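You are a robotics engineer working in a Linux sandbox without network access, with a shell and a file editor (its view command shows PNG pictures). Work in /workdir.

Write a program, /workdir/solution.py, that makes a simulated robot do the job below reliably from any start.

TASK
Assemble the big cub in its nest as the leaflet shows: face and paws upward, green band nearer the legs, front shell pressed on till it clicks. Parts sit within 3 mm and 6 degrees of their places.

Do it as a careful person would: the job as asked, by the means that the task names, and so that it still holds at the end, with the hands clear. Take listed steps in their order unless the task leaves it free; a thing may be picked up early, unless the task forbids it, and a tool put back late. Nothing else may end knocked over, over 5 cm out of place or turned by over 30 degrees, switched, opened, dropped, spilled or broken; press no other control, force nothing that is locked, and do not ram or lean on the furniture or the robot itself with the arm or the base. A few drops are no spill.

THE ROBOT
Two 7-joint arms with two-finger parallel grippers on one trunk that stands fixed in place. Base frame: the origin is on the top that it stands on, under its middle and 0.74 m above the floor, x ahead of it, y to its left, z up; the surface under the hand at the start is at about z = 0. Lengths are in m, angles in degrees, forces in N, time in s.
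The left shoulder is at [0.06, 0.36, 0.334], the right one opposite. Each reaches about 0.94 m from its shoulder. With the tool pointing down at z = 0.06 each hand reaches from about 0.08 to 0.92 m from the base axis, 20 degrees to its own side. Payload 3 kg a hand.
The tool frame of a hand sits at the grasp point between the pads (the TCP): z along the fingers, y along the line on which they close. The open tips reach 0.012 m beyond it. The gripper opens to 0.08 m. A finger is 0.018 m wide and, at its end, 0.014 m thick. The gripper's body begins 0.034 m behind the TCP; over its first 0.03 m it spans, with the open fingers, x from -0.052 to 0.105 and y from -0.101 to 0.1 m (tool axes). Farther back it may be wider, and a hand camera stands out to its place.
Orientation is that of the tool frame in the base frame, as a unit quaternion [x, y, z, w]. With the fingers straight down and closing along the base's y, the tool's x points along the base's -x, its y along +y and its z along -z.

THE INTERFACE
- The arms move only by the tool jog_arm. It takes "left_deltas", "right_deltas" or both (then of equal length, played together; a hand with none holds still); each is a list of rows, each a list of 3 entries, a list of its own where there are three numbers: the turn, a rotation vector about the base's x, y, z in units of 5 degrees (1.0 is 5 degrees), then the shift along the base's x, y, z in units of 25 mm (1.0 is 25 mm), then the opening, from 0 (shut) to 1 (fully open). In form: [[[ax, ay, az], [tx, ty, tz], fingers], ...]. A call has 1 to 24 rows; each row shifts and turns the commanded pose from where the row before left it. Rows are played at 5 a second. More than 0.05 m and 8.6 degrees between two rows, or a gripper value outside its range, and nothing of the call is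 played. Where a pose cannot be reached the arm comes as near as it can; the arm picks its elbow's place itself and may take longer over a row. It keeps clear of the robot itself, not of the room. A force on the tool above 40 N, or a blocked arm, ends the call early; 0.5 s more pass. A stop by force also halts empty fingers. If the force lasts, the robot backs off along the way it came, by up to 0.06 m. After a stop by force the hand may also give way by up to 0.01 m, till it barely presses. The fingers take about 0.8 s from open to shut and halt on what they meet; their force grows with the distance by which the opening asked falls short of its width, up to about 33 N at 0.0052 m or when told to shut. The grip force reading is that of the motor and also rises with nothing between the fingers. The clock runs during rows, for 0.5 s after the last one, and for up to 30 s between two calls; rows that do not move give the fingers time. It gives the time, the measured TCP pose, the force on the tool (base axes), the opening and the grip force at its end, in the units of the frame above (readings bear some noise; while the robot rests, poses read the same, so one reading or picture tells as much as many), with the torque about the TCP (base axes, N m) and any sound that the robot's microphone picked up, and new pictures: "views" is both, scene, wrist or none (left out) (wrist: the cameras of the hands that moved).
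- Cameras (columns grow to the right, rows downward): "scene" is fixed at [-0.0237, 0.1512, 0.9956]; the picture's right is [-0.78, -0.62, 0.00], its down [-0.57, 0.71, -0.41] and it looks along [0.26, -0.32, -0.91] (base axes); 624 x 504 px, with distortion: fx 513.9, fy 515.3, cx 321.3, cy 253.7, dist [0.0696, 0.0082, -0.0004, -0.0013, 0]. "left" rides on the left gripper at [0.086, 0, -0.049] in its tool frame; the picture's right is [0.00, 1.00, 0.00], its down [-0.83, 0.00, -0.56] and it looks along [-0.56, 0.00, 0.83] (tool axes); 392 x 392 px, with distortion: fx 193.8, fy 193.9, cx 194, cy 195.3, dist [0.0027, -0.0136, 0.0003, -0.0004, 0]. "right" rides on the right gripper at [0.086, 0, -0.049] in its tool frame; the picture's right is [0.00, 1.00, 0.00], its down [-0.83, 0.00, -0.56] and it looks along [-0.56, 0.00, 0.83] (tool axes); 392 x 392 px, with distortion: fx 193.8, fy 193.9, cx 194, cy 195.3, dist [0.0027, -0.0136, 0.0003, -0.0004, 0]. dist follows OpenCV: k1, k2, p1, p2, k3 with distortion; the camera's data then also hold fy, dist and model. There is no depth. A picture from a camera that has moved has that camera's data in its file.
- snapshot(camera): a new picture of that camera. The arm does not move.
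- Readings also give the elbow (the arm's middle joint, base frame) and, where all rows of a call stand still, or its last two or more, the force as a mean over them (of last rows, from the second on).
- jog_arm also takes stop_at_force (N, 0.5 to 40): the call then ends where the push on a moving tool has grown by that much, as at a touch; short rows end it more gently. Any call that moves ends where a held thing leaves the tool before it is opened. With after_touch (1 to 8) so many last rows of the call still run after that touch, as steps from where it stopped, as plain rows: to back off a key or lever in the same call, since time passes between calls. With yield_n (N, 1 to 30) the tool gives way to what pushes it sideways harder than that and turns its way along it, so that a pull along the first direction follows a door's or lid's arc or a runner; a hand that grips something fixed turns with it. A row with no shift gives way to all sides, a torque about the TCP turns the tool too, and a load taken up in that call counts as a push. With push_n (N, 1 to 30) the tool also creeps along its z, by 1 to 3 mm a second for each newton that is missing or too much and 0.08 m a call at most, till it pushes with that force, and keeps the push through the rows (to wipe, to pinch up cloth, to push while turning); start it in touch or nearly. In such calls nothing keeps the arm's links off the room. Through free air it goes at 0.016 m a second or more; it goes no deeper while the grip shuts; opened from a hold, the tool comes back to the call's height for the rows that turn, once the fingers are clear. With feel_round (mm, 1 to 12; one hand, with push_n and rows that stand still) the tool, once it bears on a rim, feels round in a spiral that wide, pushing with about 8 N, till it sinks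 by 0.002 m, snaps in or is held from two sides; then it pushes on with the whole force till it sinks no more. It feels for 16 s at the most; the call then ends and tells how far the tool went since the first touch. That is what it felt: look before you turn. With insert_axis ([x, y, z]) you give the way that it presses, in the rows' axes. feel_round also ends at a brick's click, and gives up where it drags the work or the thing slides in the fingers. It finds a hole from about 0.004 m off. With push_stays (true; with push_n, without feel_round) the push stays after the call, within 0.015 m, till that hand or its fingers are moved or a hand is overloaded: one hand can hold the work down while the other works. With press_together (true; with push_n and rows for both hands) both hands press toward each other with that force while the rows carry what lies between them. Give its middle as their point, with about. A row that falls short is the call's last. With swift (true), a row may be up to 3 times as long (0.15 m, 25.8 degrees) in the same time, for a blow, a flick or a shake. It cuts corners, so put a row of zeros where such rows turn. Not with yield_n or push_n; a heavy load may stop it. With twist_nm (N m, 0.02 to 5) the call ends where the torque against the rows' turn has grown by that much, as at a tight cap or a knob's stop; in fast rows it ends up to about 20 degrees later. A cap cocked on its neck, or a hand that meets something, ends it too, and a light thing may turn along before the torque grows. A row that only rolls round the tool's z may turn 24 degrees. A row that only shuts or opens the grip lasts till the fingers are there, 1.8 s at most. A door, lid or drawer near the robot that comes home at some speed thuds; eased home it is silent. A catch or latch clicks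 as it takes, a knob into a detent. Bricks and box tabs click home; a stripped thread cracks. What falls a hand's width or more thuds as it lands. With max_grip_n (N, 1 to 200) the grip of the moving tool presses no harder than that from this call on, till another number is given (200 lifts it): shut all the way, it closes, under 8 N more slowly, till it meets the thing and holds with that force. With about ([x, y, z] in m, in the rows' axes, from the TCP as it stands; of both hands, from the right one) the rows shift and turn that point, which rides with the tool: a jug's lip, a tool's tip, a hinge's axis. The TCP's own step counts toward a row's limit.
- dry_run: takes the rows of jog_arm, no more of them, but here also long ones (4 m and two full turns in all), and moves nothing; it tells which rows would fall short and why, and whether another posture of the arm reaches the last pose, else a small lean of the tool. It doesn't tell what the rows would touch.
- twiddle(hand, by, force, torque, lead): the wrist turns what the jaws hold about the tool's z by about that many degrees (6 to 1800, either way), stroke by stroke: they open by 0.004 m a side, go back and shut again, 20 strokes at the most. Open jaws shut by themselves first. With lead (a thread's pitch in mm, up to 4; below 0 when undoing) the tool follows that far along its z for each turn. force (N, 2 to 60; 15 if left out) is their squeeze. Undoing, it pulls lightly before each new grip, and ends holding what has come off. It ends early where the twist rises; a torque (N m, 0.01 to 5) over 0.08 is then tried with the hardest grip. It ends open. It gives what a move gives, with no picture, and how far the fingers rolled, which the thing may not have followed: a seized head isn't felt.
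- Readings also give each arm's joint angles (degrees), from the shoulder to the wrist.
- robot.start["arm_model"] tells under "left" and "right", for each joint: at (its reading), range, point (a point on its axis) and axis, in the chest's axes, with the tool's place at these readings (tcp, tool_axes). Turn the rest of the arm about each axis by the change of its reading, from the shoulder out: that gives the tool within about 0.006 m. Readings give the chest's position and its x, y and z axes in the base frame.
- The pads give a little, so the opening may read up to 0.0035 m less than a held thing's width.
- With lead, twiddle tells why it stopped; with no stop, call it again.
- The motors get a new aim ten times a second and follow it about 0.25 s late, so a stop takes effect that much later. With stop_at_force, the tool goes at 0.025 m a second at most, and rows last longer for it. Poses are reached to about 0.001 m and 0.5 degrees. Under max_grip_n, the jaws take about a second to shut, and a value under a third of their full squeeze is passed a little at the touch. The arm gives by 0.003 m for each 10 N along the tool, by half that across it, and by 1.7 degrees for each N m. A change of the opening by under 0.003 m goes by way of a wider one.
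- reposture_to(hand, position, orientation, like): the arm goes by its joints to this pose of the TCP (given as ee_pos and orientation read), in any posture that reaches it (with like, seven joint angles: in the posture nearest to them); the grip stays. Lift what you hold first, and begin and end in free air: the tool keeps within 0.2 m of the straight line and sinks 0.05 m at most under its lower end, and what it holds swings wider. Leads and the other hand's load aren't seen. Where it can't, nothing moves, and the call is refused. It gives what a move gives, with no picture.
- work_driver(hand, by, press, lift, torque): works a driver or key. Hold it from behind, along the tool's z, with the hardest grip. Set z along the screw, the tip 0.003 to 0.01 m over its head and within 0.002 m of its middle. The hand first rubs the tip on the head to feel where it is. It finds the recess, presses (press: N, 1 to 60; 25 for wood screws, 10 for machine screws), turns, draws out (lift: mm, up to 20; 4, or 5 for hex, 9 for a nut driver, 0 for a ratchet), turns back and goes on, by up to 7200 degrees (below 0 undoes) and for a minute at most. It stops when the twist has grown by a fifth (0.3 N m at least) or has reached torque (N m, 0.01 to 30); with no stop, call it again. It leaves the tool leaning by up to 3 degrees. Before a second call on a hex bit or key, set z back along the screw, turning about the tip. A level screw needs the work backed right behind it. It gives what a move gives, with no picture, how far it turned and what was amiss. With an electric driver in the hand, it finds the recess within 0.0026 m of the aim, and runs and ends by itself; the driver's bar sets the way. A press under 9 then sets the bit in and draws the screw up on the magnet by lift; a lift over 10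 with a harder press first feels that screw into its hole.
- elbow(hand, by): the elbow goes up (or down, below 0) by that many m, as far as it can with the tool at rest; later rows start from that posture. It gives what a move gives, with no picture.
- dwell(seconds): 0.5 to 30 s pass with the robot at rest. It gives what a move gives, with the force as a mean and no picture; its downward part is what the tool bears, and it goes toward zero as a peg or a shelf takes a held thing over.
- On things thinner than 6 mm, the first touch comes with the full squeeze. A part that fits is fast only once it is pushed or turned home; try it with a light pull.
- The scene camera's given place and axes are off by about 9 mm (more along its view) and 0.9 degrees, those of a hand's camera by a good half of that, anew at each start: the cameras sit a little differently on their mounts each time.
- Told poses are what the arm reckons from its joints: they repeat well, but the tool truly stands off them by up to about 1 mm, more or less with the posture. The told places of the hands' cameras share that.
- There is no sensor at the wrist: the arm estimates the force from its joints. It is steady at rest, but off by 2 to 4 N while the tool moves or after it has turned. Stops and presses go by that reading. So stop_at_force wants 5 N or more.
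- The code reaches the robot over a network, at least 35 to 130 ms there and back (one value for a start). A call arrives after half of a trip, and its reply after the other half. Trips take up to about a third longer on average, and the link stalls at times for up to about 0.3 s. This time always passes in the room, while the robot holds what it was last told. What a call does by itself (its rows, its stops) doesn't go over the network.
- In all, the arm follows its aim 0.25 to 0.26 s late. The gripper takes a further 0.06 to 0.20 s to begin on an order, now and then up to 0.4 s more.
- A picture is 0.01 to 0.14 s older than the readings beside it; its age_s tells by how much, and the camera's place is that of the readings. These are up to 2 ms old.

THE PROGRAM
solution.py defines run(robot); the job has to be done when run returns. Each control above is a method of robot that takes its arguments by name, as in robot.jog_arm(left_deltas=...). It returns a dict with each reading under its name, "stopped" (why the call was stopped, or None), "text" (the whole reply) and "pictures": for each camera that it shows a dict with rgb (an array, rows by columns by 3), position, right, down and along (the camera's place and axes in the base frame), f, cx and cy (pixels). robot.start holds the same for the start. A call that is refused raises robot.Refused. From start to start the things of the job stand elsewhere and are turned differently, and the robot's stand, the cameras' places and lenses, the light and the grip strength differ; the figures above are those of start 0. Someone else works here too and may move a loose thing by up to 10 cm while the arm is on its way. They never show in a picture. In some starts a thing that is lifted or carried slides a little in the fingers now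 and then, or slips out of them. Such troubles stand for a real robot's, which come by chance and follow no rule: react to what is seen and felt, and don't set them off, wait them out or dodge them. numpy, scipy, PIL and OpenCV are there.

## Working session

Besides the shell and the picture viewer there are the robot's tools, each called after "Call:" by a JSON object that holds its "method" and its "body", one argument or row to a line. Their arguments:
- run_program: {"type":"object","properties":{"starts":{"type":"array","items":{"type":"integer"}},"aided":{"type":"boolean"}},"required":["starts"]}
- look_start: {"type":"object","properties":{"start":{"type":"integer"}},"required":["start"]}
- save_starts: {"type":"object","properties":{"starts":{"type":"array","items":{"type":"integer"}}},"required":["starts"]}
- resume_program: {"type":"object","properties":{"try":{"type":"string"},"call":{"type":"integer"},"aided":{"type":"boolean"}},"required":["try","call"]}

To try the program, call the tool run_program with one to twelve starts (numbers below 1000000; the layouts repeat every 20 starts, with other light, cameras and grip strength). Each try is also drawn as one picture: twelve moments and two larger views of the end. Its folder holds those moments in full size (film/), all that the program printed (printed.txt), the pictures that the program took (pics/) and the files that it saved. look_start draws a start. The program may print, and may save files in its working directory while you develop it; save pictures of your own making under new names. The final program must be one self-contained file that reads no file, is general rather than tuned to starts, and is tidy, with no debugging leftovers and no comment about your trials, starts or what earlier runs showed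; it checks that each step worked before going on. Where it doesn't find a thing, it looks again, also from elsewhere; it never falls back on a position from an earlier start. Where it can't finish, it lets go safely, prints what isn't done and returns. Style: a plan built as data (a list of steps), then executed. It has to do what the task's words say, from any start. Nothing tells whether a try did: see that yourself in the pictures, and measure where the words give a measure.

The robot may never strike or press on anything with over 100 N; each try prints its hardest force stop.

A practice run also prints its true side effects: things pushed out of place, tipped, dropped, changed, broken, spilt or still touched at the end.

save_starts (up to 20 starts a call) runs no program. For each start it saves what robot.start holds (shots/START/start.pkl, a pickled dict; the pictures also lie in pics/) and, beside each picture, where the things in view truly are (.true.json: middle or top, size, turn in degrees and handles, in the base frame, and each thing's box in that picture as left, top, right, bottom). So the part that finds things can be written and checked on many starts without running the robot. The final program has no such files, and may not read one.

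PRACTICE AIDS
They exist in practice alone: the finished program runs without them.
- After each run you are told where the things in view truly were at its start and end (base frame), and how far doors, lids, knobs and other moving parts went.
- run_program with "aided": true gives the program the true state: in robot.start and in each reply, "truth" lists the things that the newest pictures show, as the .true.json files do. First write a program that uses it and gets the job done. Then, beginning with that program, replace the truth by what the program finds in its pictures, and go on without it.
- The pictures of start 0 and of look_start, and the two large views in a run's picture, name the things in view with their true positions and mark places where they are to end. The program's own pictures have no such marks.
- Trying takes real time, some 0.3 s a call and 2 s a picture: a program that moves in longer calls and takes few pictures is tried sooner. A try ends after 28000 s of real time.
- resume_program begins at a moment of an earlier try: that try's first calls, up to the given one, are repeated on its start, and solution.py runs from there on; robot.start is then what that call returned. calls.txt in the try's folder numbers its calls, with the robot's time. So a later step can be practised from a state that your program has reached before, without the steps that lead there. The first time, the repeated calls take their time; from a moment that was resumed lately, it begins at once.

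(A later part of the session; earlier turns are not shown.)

```bash
cd /workdir; wc -l dev/{geo,kin,shapes,room,hands,see,find,job}.py; cat dev/mkd.sh; cat dev/job.py
```

```text
   287 dev/geo.py
   124 dev/kin.py
   133 dev/shapes.py
    91 dev/room.py
   217 dev/hands.py
    85 dev/see.py
   288 dev/find.py
   672 dev/job.py
  1897 total
#!/bin/bash
/workdir/dev/mk.sh geo.py kin.py shapes.py room.py hands.py see.py find.py job.py "$@"; cd /workdir; python3 -c "import solution"
from find import *


# ---------------------------------------------------------------- the job

SEATS = {"back shell": (BACK, np.eye(4)),  # in the leaflet's order, and in the back shell's frame
         **{name: (KINDS[name.split()[-1]], flat(x * MM, y * MM, yaw, 0.008)) for name, (x, y, yaw) in POSTS.items()},
         "front shell": (FRONT, shift(z=SHELL_RIM * MM))}
IN_POCKET = shift(z=POCKET_FLOOR * MM)

# Where a camera goes to look the table over: the hand, its eye and the point on the table that it looks at.
OUTLOOKS = [("left", (0.17, 0.12, 0.4), (0.31, 0.12)), ("right", (0.17, -0.1, 0.4), (0.31, -0.1)),
            ("right", (0.2, 0.16, 0.27), (0.1, 0.18)), ("left", (0.2, -0.14, 0.27), (0.1, -0.17)),
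            ("right", (0.24, -0.17, 0.27), (0.35, -0.17)), ("left", (0.27, 0.27, 0.27), (0.35, 0.28)),
            ("right", (0.22, 0.02, 0.25), (0.3, 0.02)), ("left", (0.3, 0.36, 0.33), (0.35, 0.42)),
            ("right", (0.28, -0.33, 0.33), (0.3, -0.36)), ("right", (0.1, 0.14, 0.36), (-0.04, 0.14)),
            ("left", (0.1, -0.14, 0.36), (-0.04, -0.14))]
NEST_VIEWS = [(-0.08, 0.02, 0.17), (0.0, 0.1, 0.17), (0.02, -0.1, 0.17), (0.05, 0.0, 0.18), (-0.03, 0.0, 0.22),
              (-0.06, -0.09, 0.2), (-0.06, 0.09, 0.2)]  # eyes, from the nest's middle
SIDE_VIEWS = [(0.0, 0.09, 0.15), (0.0, -0.09, 0.15), (-0.09, 0.0, 0.15), (0.06, 0.0, 0.17), (0.0, 0.0, 0.18),
              (-0.07, 0.08, 0.16), (-0.07, -0.08, 0.16), (-0.11, 0.0, 0.21)]  # eyes, from a spot on the table
CUB_VIEWS = [(-0.03, 0.0, 0.17), (0.0, 0.07, 0.16), (0.0, -0.07, 0.16)]

GRIP_FORCE = 20  # N
HOVER = 0.035  # how far over a part the hand stops to look
CARRY = 0.026  # how far over its seat a part is brought
LEANS = range(-30, 51, 10)  # of a hand that takes a part; its camera goes down with the lower ones
# How a part may have moved in the fingers, likeliest first: by how much, and where the search for it begins.
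SLIDES = [*((spreads(0.7, 0.3, 0.7, 2, 1, 6), turn("z", yaw)) for yaw in (0, 6, -6)),
          *((spreads(2, 0.4, 2, 5, 4, 5), nudge) for nudge in (
              np.eye(4), turn("y", 9), turn("y", -9), turn("z", 10), turn("z", -10), shift(x=0.004), shift(x=-0.004),
              shift(z=0.004), shift(z=-0.004)))]


class Grasp:
    """A way to hold a part. Frame is the tool's pose, and pinch where the pads meet it, both in the part's frame."""

    def __init__(self, hand, frame, pinch, width, cost, key):
        self.hand, self.frame, self.pinch, self.width, self.cost, self.key = hand, frame, pinch, width, cost, key
        self.opening = self.posture = None
        self.seats = False  # whether the part can go to its seat in this grasp
        self.stroke = None  # for rolling a limb: how far the shut fingers go along the tool's y

    def varied(self, **changes):
        other = copy.copy(self)
        vars(other).update(changes)
        return other


def tips_below(lean):
    """How far the fingertips reach below the TCP of a leaning hand."""
    return TIP * np.cos(np.radians(lean)) + 0.009 * abs(np.sin(np.radians(lean)))


def grasps_of(part, holds, hands):
    """The ways to take a part from above, as it lies."""
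    kind, into = part.kind, inv(part.place)
    for x, skew, cost in holds:
        middle = apply(part.place, (x * MM, 0, kind.bulk[2]))
        pinch = into @ flat(*middle[:2], yaw_of(part.place) + skew, middle[2])
        points = apply(inv(pinch), kind.shape.points)
        sides = points[np.abs(points[:, 0]) < 0.01, 1]
        pinch = pinch @ shift(y=(sides.min() + sides.max()) / 2)
        for about, lean in itertools.product((0, 180), LEANS):
            over = tips_below(lean) - TIP + kind.rise * (1 - np.cos(np.radians(lean)))
            frame = pinch @ flat(0, 0, about, over) @ turn("y", lean) @ shift(z=kind.rise) @ DOWN
            blind = 0 if kind in (BACK, FRONT) else about / 3
            yield from (Grasp(hand, frame, pinch, np.ptp(sides), cost + blind + abs(lean),
                              (hand.side, kind.name, x, skew, about, lean)) for hand in hands)


def rolls_of(part, hands):
    """The ways to roll a fallen limb towards upright under the shut fingertips, each with where it would pass."""
    (x, radius), kind = part.kind.barrel, part.kind
    lie = np.degrees(np.arctan2(part.place[2, 1], part.place[2, 2]))
    axle = flat(*apply(part.place, (x, 0, kind.bulk[2]))[:2], yaw_of(part.place), part.bulk[2])
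    for degrees in (lie,) if abs(lie) < 135 else (70, -70):
        way = radius * np.radians(degrees)
        swept = [axle @ shift(y=way * k) @ turn("x", -degrees * k) @ inv(axle) @ part.place for k in (0.3, 0.7, 1, 1.4)]
        for about, hand in itertools.product((0, 180), hands):
            frame = inv(part.place) @ axle @ flat(0, -way / 2, about, radius + TIP) @ DOWN
            roll = Grasp(hand, frame, frame, 0.0, about / 9, (hand.side, kind.name, "roll", round(degrees), about))
            yield roll.varied(stroke=2 * way * (-1 if about else 1)), np.array(swept)


def poises(kind, grasp):
    """Poses in which a held part may be let go over the table, each with a cost: best is level, with no fall."""
    for lean in range(-50, 81, 10):
        tool = turn("y", lean) @ DOWN
        place = tool @ inv(grasp.frame)
        needs = (-apply(place, kind.shape.sketch)[:, 2].min(), tips_below(lean) + 0.0013,
                 (HAND_BALLS[:, 3] + 0.006 - apply(tool, HAND_BALLS[:, :3])[:, 2]).max())
        tilt, fall = tilt_of(place), max(needs) - needs[0]
        if kind.barrel and grasp.pinch[2, 2] < 0.7:
            tilt = tilt_of(place @ grasp.pinch)
        yield shift(z=max(needs)) @ place, 2 * tilt + 8 * max(tilt - 22, 0) + 6000 * fall


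class Job:
    def __init__(self, robot):
        self.room, readings = Room(), dict(robot.start)
        self.hands = {side: Hand(robot, side, readings, self.room) for side in ("left", "right")}
        self.hands["left"].other, self.hands["right"].other = self.hands["right"], self.hands["left"]
        self.nest = self.leaflet = None
        self.outlooks = []  # the first pictures of the table
        self.loose, self.fitted = [], {}  # the parts on the table, and those on their seats
        self.held = self.grasp = None
        self.last_seen = []  # where parts went missing
        self.riddles = []  # where something was seen but not made out
        self.trying, self.failures = None, collections.Counter()  # of grasps

    # -- what is where

    @property
    def clicked(self):
        return any("snap" in hand.heard for hand in self.hands.values())

    def scene(self, *without):
        """The shapes and poses of all that is known, the nest first, but for some parts."""
        parts = [*self.fitted.values(), *self.loose, *([self.held] if self.held else [])]
        return [(NEST, self.nest), (LEAFLET, self.leaflet @ turn("y", LEAFLET_LEAN)),
                *(part.item for part in parts if part not in without)]

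    def update_room(self):
        self.room.clouds = {part: apply(part.place, part.kind.shape.cloud) for part in [*self.loose, *self.fitted.values()]}

    def seat(self, name):
        """Where a part belongs. Limbs and the head share out any skew of the back shell in the nest."""
        if name == "back shell":
            return self.nest @ IN_POCKET
        skew = 0 if name == "front shell" else self.skew("back shell")
        return self.fitted["back shell"].place @ SEATS[name][1] @ turn("z", -skew / 2)

    def skew(self, name):
        return yaw_of(inv(self.seat(name)) @ self.fitted[name].place)

    def seated(self, name, part):
        error = inv(self.seat(name)) @ part.place
        return part.kind is SEATS[name][0] and np.linalg.norm(error[:3, 3]) < 0.0028 and tilt_of(error) < 7 and \
            abs(yaw_of(error)) < 22

    def sight_nest(self, look):
        """Moves the nest, with all that is in it, to where this picture shows it: each arm reckons a little off."""
        items = [(NEST, self.nest), *(part.item for part in self.fitted.values())]
        whole = Shape([(apply(inv(self.nest) @ m, s.points) / MM, s.faces, s.paint) for s, m in items])
        others = self.scene(*self.fitted.values())[1:]
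        fit = best_fit(0.7, (Fit(look, whole, self.nest, spreads(mm, mm, mm * 0.7, 0.1, 0.1, 0.5), others, reach)
                             for mm, reach in ((1.5, 5), (4, 14))))
        if fit.match > 0.45:
            step = level(fit.place, fit.place[2, 3]) @ inv(self.nest)
            self.nest = step @ self.nest
            for part in self.fitted.values():
                part.place = step @ part.place
        return fit.match > 0.45

    def notice(self, look):
        """Brings the list of loose parts up to date with a picture, and gives those that it shows."""
        resting = [part for part in self.loose if part.doubt]
        finder = Finder(look, self.scene(*resting), resting)
        seen = finder.parts()
        self.riddles += finder.riddles
        for old in resting:
            same = [part for part in seen if np.linalg.norm(part.bulk - old.bulk) < 0.02]
            if same and old.doubt < 0.8 * same[0].doubt and np.linalg.norm(same[0].bulk - old.bulk) < 0.004:
                seen.remove(same[0])
            elif same or look.read_at(cv2.erode(finder.bare.astype(np.uint8), np.ones((5, 5))), old.bulk):
                self.loose.remove(old)
                self.last_seen += [] if same else [old.bulk]
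        self.loose += seen
        self.update_room()
        return seen

    def missing(self):
        wanted = collections.Counter(kind for name, (kind, _) in SEATS.items() if name not in self.fitted)
        return wanted - collections.Counter(part.kind for part in self.loose)

    def search(self):
        """Looks from ever more places till every part is accounted for."""
        near = [(side, (x + dx, y, 0.24), (x, y)) for x, y, _ in self.last_seen[-1:] for dx in (-0.04, 0.06)
                for side in sorted(self.hands, key=lambda s: self.hands[s].parked)]
        studied = []

        def study_riddles(within):
            for spot in sorted(self.riddles, key=lambda spot: nest_gap(self.nest, spot)):
                taken = studied + [part.bulk for part in self.loose]
                if self.missing() and nest_gap(self.nest, spot) < within and spot[0] < self.leaflet[0, 3] + 0.02 \
                        and len(studied) < 5 and all(np.linalg.norm(spot - other) > 0.035 for other in taken):
                    studied.append(spot)
                    self.study(spot)

        for side, eye, target in near + OUTLOOKS:
            study_riddles(0.03)
            if self.missing():
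                with contextlib.suppress(Trouble):
                    self.notice(self.hands[side].gaze(eye, (*target, 0)))
        self.riddles.append(self.nest[:3, 3] + (0, 0, 0.03))
        study_riddles(0.4)
        self.last_seen, self.riddles = [], []

    def study(self, spot):
        """Looks at a spot from all round for a missing part that may lie in any way, or may have fallen into place."""
        looks = []
        for hand, offset in itertools.product(sorted(self.hands.values(), key=lambda hand: hand.parked), SIDE_VIEWS):
            if len(looks) < 4:
                with contextlib.suppress(Trouble):
                    looks.append(hand.gaze(spot + offset, spot, opening=FULL_OPENING))
                    self.inspect(looks[-1])
        seats = [Part(kind, self.seat(name) @ turn("z", yaw)) for name, (kind, _) in SEATS.items()
                 if name not in self.fitted and (self.fitted or kind is BACK) and kind in self.missing()
                 for yaw in ((0, 180) if kind in (BACK, FRONT) else (0,))]
        part = Riddle(looks, self.scene(), spot).solve(self.missing(), seats) if len(looks) > 2 else None
        self.loose += [part] if part else []
        self.update_room()

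    # -- the first steps

    def draw_back(self):
        for hand in self.hands.values():
            if hand.tool[0, 3] > 0.32:
                hand.glide(shift(-0.02, 0, 0.03) @ hand.aim)
                hand.glide(shift(0.3, hand.aim[1, 3], 0.42) @ DOWN, step=0.025)
        if any(hand.tool[0, 3] > 0.32 for hand in self.hands.values()):
            raise Trouble("the hands did not come back from the leaflet")

    def find_fixtures(self):
        self.outlooks = []
        for side, eye, target in OUTLOOKS:
            with contextlib.suppress(Trouble):
                self.outlooks.append(self.hands[side].gaze(eye, (*target, 0), opening=0))
                nest = find_nest(self.outlooks[-1])
                self.nest = self.nest if nest is None else level(nest)
            if len(self.outlooks) > 1 and self.nest is not None and self.set_fixtures():
                return
        raise Trouble("found no nest or no leaflet")

    def set_fixtures(self):
        self.leaflet = find_leaflet(self.outlooks)
        if self.leaflet is not None:
            self.room.set_leaflet(self.leaflet @ shift(-0.003), 0.215)
            self.room.boxes["nest"] = (self.nest, *NEST_BOX)
            self.room.boxes["nest's lugs"] = (self.nest, (-0.013, -0.098, -1), (0.013, 0.098, 0.007))
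        return self.leaflet is not None

    def calibrate_camera(self, side):
        hand, sightings, middle = self.hands[side], [], self.nest[:3, 3]
        for offset in NEST_VIEWS:
            with contextlib.suppress(Trouble):
                look = hand.gaze(middle + offset, middle + (0.03, 0, 0), opening=FULL_OPENING)
                place = find_nest(look)
                sightings += [] if place is None else [(look, place)]
            if len(sightings) == 4:
                self.nest = calibrate(hand, sightings)
                return
        raise Trouble(f"the {side} camera did not see the nest from enough sides")

    def find_parts(self):
        if not self.set_fixtures():
            raise Trouble("found no leaflet")
        for look in self.outlooks:
            self.notice(look)
        self.search()
        if self.missing():
            print("not found yet:", ", ".join(kind.name for kind in self.missing()))
        self.room.boxes.pop("parts not seen yet", None)

    # -- choosing grasps

    def usable(self, grasps, place, height, without=(), spare=0.0):
        """Those grasps that can come down from a height to a part at this place, with opening, posture and cost."""
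        gap, no_load, found = self.room.survey(without), np.zeros((0, 3)), []
        for hand in self.hands.values():
            chains, clear = [], []
            for grasp in (g for g in grasps if g.hand is hand):
                chain = np.array([shift(z=h) @ place @ grasp.frame for h in (height, 0)])
                for play, cost in ((0.014, 0), (0.009, 15), (0.005, 40)):
< truncated lines 288-394 >
...name} does not lie as it seemed to")
        if grasp.stroke:
            return self.roll(part, grasp)
        self.grip(part, grasp)
        grasp.hand.glide(shift(z=HOVER) @ grasp.hand.aim, step=0.008, rest=1)
        self.check_grip()
        if grasp.seats:
            self.gauge(grasp.hand.look(), settling=True)

    def roll(self, part, grasp):
        """Lays the shut fingertips on a fallen limb and draws them across it."""
        hand, aim = grasp.hand, part.place @ grasp.frame
        hand.glide(shift(z=0.02) @ aim, opening=0, rest=3)
        if hand.glide(shift(z=0.004) @ aim, step=0.004, rest=2, stop_at_force=12):
            raise Trouble(f"the fingers met something on their way to the {part.kind.name}")
        if any(force > 4 for force in hand.bear_down(aim, np.r_[-1:6] * MM)):
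            hand.glide(hand.aim @ shift(0, grasp.stroke, 0.001), step=0.003, rest=2)
        self.unlist(part)
        self.last_seen.append(part.bulk)
        hand.glide(shift(z=HOVER) @ hand.aim, step=0.008)
        hand.glide(opening=0.05, rest=1)
        self.notice(hand.look())

    def gripping(self):
        opening, width = self.grasp.hand.read("opening"), self.grasp.width
        return (width - 0.005 if self.grasp.seats else 0.003) < opening < width + 0.003

    def check_grip(self):
        if not self.gripping():
            raise Trouble(f"the {self.held.kind.name} is not in the fingers")

    def gauge(self, look, settling=False):
        """Measures where the held part is, takes note if it has moved in the fingers, and tells if that was clear."""
        self.check_grip()
        part, grasp, others = self.held, self.grasp, self.scene(self.held)
        shape, pinch, guess = part.kind.shape, grasp.pinch, look.tool @ inv(grasp.frame)
        settled = spreads(1, 0.2, 1, part.kind.roll, 2, 0.5 + part.kind.roll / 8)
        fit = Fit(look, shape, guess, settled if settling else spreads(0.4, 0.1, 0.4, 0.3, 1, 0.2), others,
                  4 if settling else 2.5, pinch)
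        if fit.match < 0.8:
            slid = best_fit(0.8, (Fit(look, shape, guess, spread, others, 5, pinch, nudge) for spread, nudge in SLIDES))
            fit, settling = (slid, True) if slid.match > max(fit.match + 0.1, 0.5) else (fit, settling)
        clear = fit.match > 0.42 and angle_of(inv(guess) @ fit.place) < 22
        part.place = fit.place if clear else guess
        if settling and clear:
            grasp.frame = inv(fit.place) @ look.tool
            grasp.hand.load = apply(inv(grasp.frame), shape.sketch)
        return clear

    # -- putting it in

    def sight_seat(self, name, look):
        if not self.sight_nest(look):
            raise Trouble("cannot see the nest")
        if name != "back shell":
            shell = self.fitted["back shell"]
            fit = Fit(look, BACK.shape, shell.place, spreads(0.5, 0.5, 0.1, 0.1, 0.1, 0.7), self.scene(shell), 3)
            shell.place = level(fit.place, self.seat("back shell")[2, 3]) if fit.match > 0.4 else shell.place
        return self.seat(name)

    def line_up(self, name, height, tries):
        """Looks, and shifts the held part at this height, till it is over its seat. Gives the aim that would seat it."""
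        part, hand = self.held, self.grasp.hand
        for _ in range(tries):
            look = hand.look()
            if not self.gauge(look) and tries > 1:
                self.grasp.seats = False
                raise Trouble(f"cannot see how the {part.kind.name} sits in the fingers")
            seat = self.sight_seat(name, look)
            aim, error = seat @ inv(part.place) @ hand.aim, inv(seat) @ part.place
            if np.linalg.norm(error[:2, 3]) < max(height / 10, 0.0016) and angle_of(error) < (2.5 if tries > 1 else 5):
                return aim
            if tries > 1:
                self.approach(shift(z=height) @ aim)
        raise Trouble(f"the {part.kind.name} does not line up with its seat")

    def approach(self, aim):
        if self.grasp.hand.glide(aim, step=0.004, rest=2, stop_at_force=10):
            raise Trouble(f"the {self.held.kind.name} did not get to its seat")

    def deliver(self, name):
        part, grasp, hand = self.held, self.grasp, self.grasp.hand
        fits = grasp.seats and part.kind is SEATS[name][0] and self.failures[grasp.key] < 2
        reach = fits and self.cheapest([grasp], (self.seat(name), CARRY, (), -0.0015))
        if not reach:
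            return self.set_aside()
        self.trying = grasp.key
        hand.travel(shift(z=CARRY) @ self.seat(name) @ grasp.frame, reach.posture)
        hand.glide(rest=1)
        self.approach(shift(z=0.016) @ self.line_up(name, CARRY, 4))
        self.approach(shift(z=0.009) @ self.line_up(name, 0.016, 4))
        self.lower(self.line_up(name, 0.009, 1), press=name == "front shell")
        if not self.clicked:
            self.gauge(hand.look(), settling=True)
            if not alike(part, self.seat(name), 0.0035, 10):
                raise Trouble(f"the {part.kind.name} does not go down onto its seat")
        self.fitted[name], part.place = part, self.seat(name)
        self.verify(self.release(reach.opening))
        if name not in self.fitted:
            raise Trouble(f"the {name} did not stay on its seat")

    def lower(self, aim, press=False):
        """Lowers the held part till it bears, or presses it home."""
        for force in self.grasp.hand.bear_down(aim, np.r_[-5, -2, 0:12 if press else 2] * MM):
            if not self.clicked:
                self.check_grip()
            if force > (4 if not press else 6 if self.clicked else 25):
                break

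    def release(self, opening):
        """Lets go, rises, and gives a picture from there."""
        hand = self.grasp.hand
        hand.glide(opening=opening, rest=2)
        hand.load, self.held, self.grasp = hand.load[:0], None, None
        hand.glide(shift(z=HOVER) @ hand.aim, step=0.008)
        hand.glide(opening=opening + 0.03, rest=1)
        return hand.look()

    def inspect(self, look):
        """Measures in a picture how the parts put in so far lie, and tells of each that shows whether it is seated."""
        verdicts = {}
        self.sight_nest(look)
        for name in [name for name in SEATS if name in self.fitted][int("front shell" in self.fitted):]:
            part, others = self.fitted[name], self.scene(self.fitted[name])
            spread = spreads(0.7, 0.7, 0.3, 0.5, 0.5, 2) if part.kind is BACK else spreads(0.7, 0.7, 1, 2, 2, 3)
            fit = best_fit(0.7, (Fit(look, part.kind.shape, part.place @ turn("z", yaw), spread, others, 5)
                                 for yaw in (0, 5, -5, 10, -10, 15, -15)))
            if fit.seen > 60:
                verdicts[name] = fit.match > 0.5 and self.seated(name, Part(part.kind, fit.place))
                if verdicts[name]:
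                    part.place = level(fit.place, self.seat(name)[2, 3]) if part.kind is BACK else fit.place
        self.update_room()
        return verdicts

    def verify(self, look=None):
        """Checks the parts put in so far, from more sides if in doubt, and strikes off those that are not seated."""
        doubts = {name for name in self.fitted if name != "back shell" or len(self.fitted) == 1}
        if look is not None:
            doubts &= {name for name, seated in self.inspect(look).items() if not seated}
        hand, middle = min(self.hands.values(), key=lambda hand: hand.parked), self.nest[:3, 3]
        for offset in CUB_VIEWS:
            if doubts:
                with contextlib.suppress(Trouble):
                    verdicts = self.inspect(hand.gaze(middle + offset, middle + (0.02, 0, 0.02), opening=FULL_OPENING))
                    doubts -= {name for name, seated in verdicts.items() if seated}
        for name in doubts:
            print(f"the {name} is off its seat")
            if not self.clicked:
                self.last_seen.append(self.fitted[name].bulk)
                self.unlist(self.fitted[name])

    def set_aside(self):
        """Puts the held part down on a free patch of the table, as nearly upright as the hand can turn it."""
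        grasp, hand, kind = self.grasp, self.grasp.hand, self.held.kind
        spots = np.mgrid[0.16:self.leaflet[0, 3] - 0.06:0.03, -0.27:0.28:0.03, 0:1].reshape(3, -1).T
        free = np.minimum.reduce([box_gap(apply(inv(self.nest), spots), *NEST_BOX) - 0.02,
                                  np.linalg.norm(np.abs(spots) - (0.06, 0.36, 0), axis=1) - 0.18,
                                  self.leaflet[0, 3] - spots[:, 0] - 0.05,
                                  *(np.linalg.norm(spots - p.bulk, axis=1) - 0.035 for p in self.loose)])
        costs = 4000 * np.maximum(0.06 - free, 0) + 300 * np.linalg.norm(spots - hand.tool[:3, 3], axis=1)
        offers = []
        for place, cost in poises(kind, grasp):
            tool = shift(*-apply(place, kind.bulk)[:2]) @ place @ grasp.frame
            offers += [grasp.varied(frame=flat(*spots[k, :2], yaw_of(hand.tool @ DOWN) + yaw) @ tool, key=None,
                                    cost=cost + costs[k] + abs(yaw) / 5 + hand.rng.uniform(0, 25))
                       for k in np.argsort(costs)[:10] for yaw in range(-135, 181, 45)]
        reach = self.cheapest(offers, (np.eye(4), HOVER))
        if reach is None:
            raise Trouble(f"found no room to put the {kind.name} down")
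        hand.travel(shift(z=HOVER) @ reach.frame, reach.posture)
        self.check_grip()
        if not hand.glide(shift(z=0.009) @ reach.frame, step=0.004, rest=2, stop_at_force=12):
            self.lower(shift(z=0.001) @ reach.frame)
        self.last_seen.append(hand.tool[:3, 3])
        self.notice(self.release(hand.read("opening") + 0.014))

    def fit(self, name):
        """Puts a part on its seat, after any earlier one that has come off again."""
        for _ in range(2 * len(SEATS)):
            empty = [seat for seat in list(SEATS)[:list(SEATS).index(name) + 1] if seat not in self.fitted]
            if not empty:
                return
            if self.held is not None:
                self.deliver(empty[0])
                continue
            self.search()
            part = next((part for part in self.loose if self.seated(empty[0], part)), None)
            if part is None:
                self.fetch(empty[0])
            else:
                self.unlist(part)
                self.fitted[empty[0]] = part
        raise Trouble(f"the {name} is still not in")

    def straighten(self, name):
        """Turns a part on its seat till it points the right way."""
        part = self.fitted[name]
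        grasps = [grasp.varied(seats=True) for grasp in grasps_of(part, part.kind.holds, self.hands.values())]
        grasp = self.cheapest(grasps, (part.place, HOVER, [part]))
        if grasp and self.inspect(self.hover(part, grasp)).get(name) and abs(self.skew(name)) > 1.5:
            self.grip(part, grasp)
            self.fitted[name] = part
            step = part.place @ turn("z", -self.skew(name)) @ inv(part.place)
            grasp.hand.glide(step @ grasp.hand.aim, step=0.001, rest=2, stop_at_force=10)
            part.place = step @ part.place
            self.verify(self.release(grasp.opening))

    def true_up(self):
        self.verify()
        for name in SEATS:
            for _ in range(2):
                if name in self.fitted and name != "front shell" and abs(self.skew(name)) > (2.5 if name == "back shell" else 3):
                    print(f"the {name} is turned by {self.skew(name):.1f} degrees")
                    self.straighten(name)

    def press_home(self):
        """If the front shell has not clicked yet: presses on it with the fingertips."""
        self.fit("front shell")
        if self.clicked:
            return
        top, hand = self.fitted["front shell"].place @ shift(z=0.0172 + TIP), min(self.hands.values(), key=lambda h: h.parked)
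        hand.glide(opening=0, rest=2)
        hand.go([shift(z=0.02) @ top @ turn("z", yaw) @ DOWN for yaw in range(0, 360, 45)])
        hand.glide(shift(z=-0.014) @ hand.aim, step=0.004, rest=2, stop_at_force=10)
        any(self.clicked or force > 25 for force in hand.bear_down(hand.aim, np.r_[2:21:2] * MM))
        hand.glide(shift(z=HOVER) @ hand.aim, step=0.008)
        if not self.clicked:
            self.loose.append(self.fitted.pop("front shell"))
            self.fetch("front shell")
            self.set_aside()
            self.verify()
            raise Trouble("the front shell did not click")

    def stand_clear(self):
        for hand in self.hands.values():
            hand.park()

    def recover(self):
        """After trouble: finds out whether a part is still held, and brings the hands up."""
        self.failures.update([self.trying] if self.trying else [])
        self.trying = None
        for hand in self.hands.values():
            hand.aim = hand.tool
        if self.held is not None:
            hand = self.grasp.hand
            hand.glide(rest=4)
            if self.held in self.fitted.values():
                self.verify(self.release(self.grasp.opening))
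            elif not self.gripping():
                self.last_seen.append(hand.tool[:3, 3])
                self.notice(self.release(max(hand.read("opening") + 0.005, 0.02)))
        for hand in self.hands.values():
            if hand.aim[2, 3] < 0.06:
                hand.glide(shift(z=HOVER) @ hand.aim, step=0.008)

    def give_up(self):
        """Puts down what is held, and draws the hands back."""
        for action in (Job.set_aside, Job.set_aside, Job.let_go, Job.stand_clear):
            if self.held is not None or action is Job.stand_clear:
                with contextlib.suppress(Trouble):
                    action(self)

    def let_go(self):
        hand = self.grasp.hand
        hand.glide(shift(z=0.02 - hand.tool[2, 3]) @ hand.tool, step=0.008, stop_at_force=6)
        self.release(hand.read("opening") + 0.01)


PLAN = [(Job.draw_back,), (Job.find_fixtures,), (Job.calibrate_camera, "right"), (Job.calibrate_camera, "left"),
        (Job.find_parts,), (Job.fit, "back shell"), (Job.true_up,), (Job.fit, "left leg"), (Job.fit, "right leg"),
        (Job.fit, "left arm"), (Job.fit, "right arm"), (Job.fit, "head"), (Job.true_up,), (Job.fit, "front shell"),
        (Job.press_home,), (Job.true_up,), (Job.stand_clear,)]
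TRIES = 20


def run(robot):
    job = Job(robot)
    for number, (action, *arguments) in enumerate(PLAN):
        for _ in range(TRIES):
            try:
                action(job, *arguments)
                break
            except Trouble as trouble:
                print(trouble)
                with contextlib.suppress(Trouble):
                    job.recover()
        else:
            job.give_up()
            print("not done:", ", ".join(" ".join([a.__name__.replace("_", " "), *rest]) for a, *rest in PLAN[number:]))
            return
    print("the cub is assembled")
```

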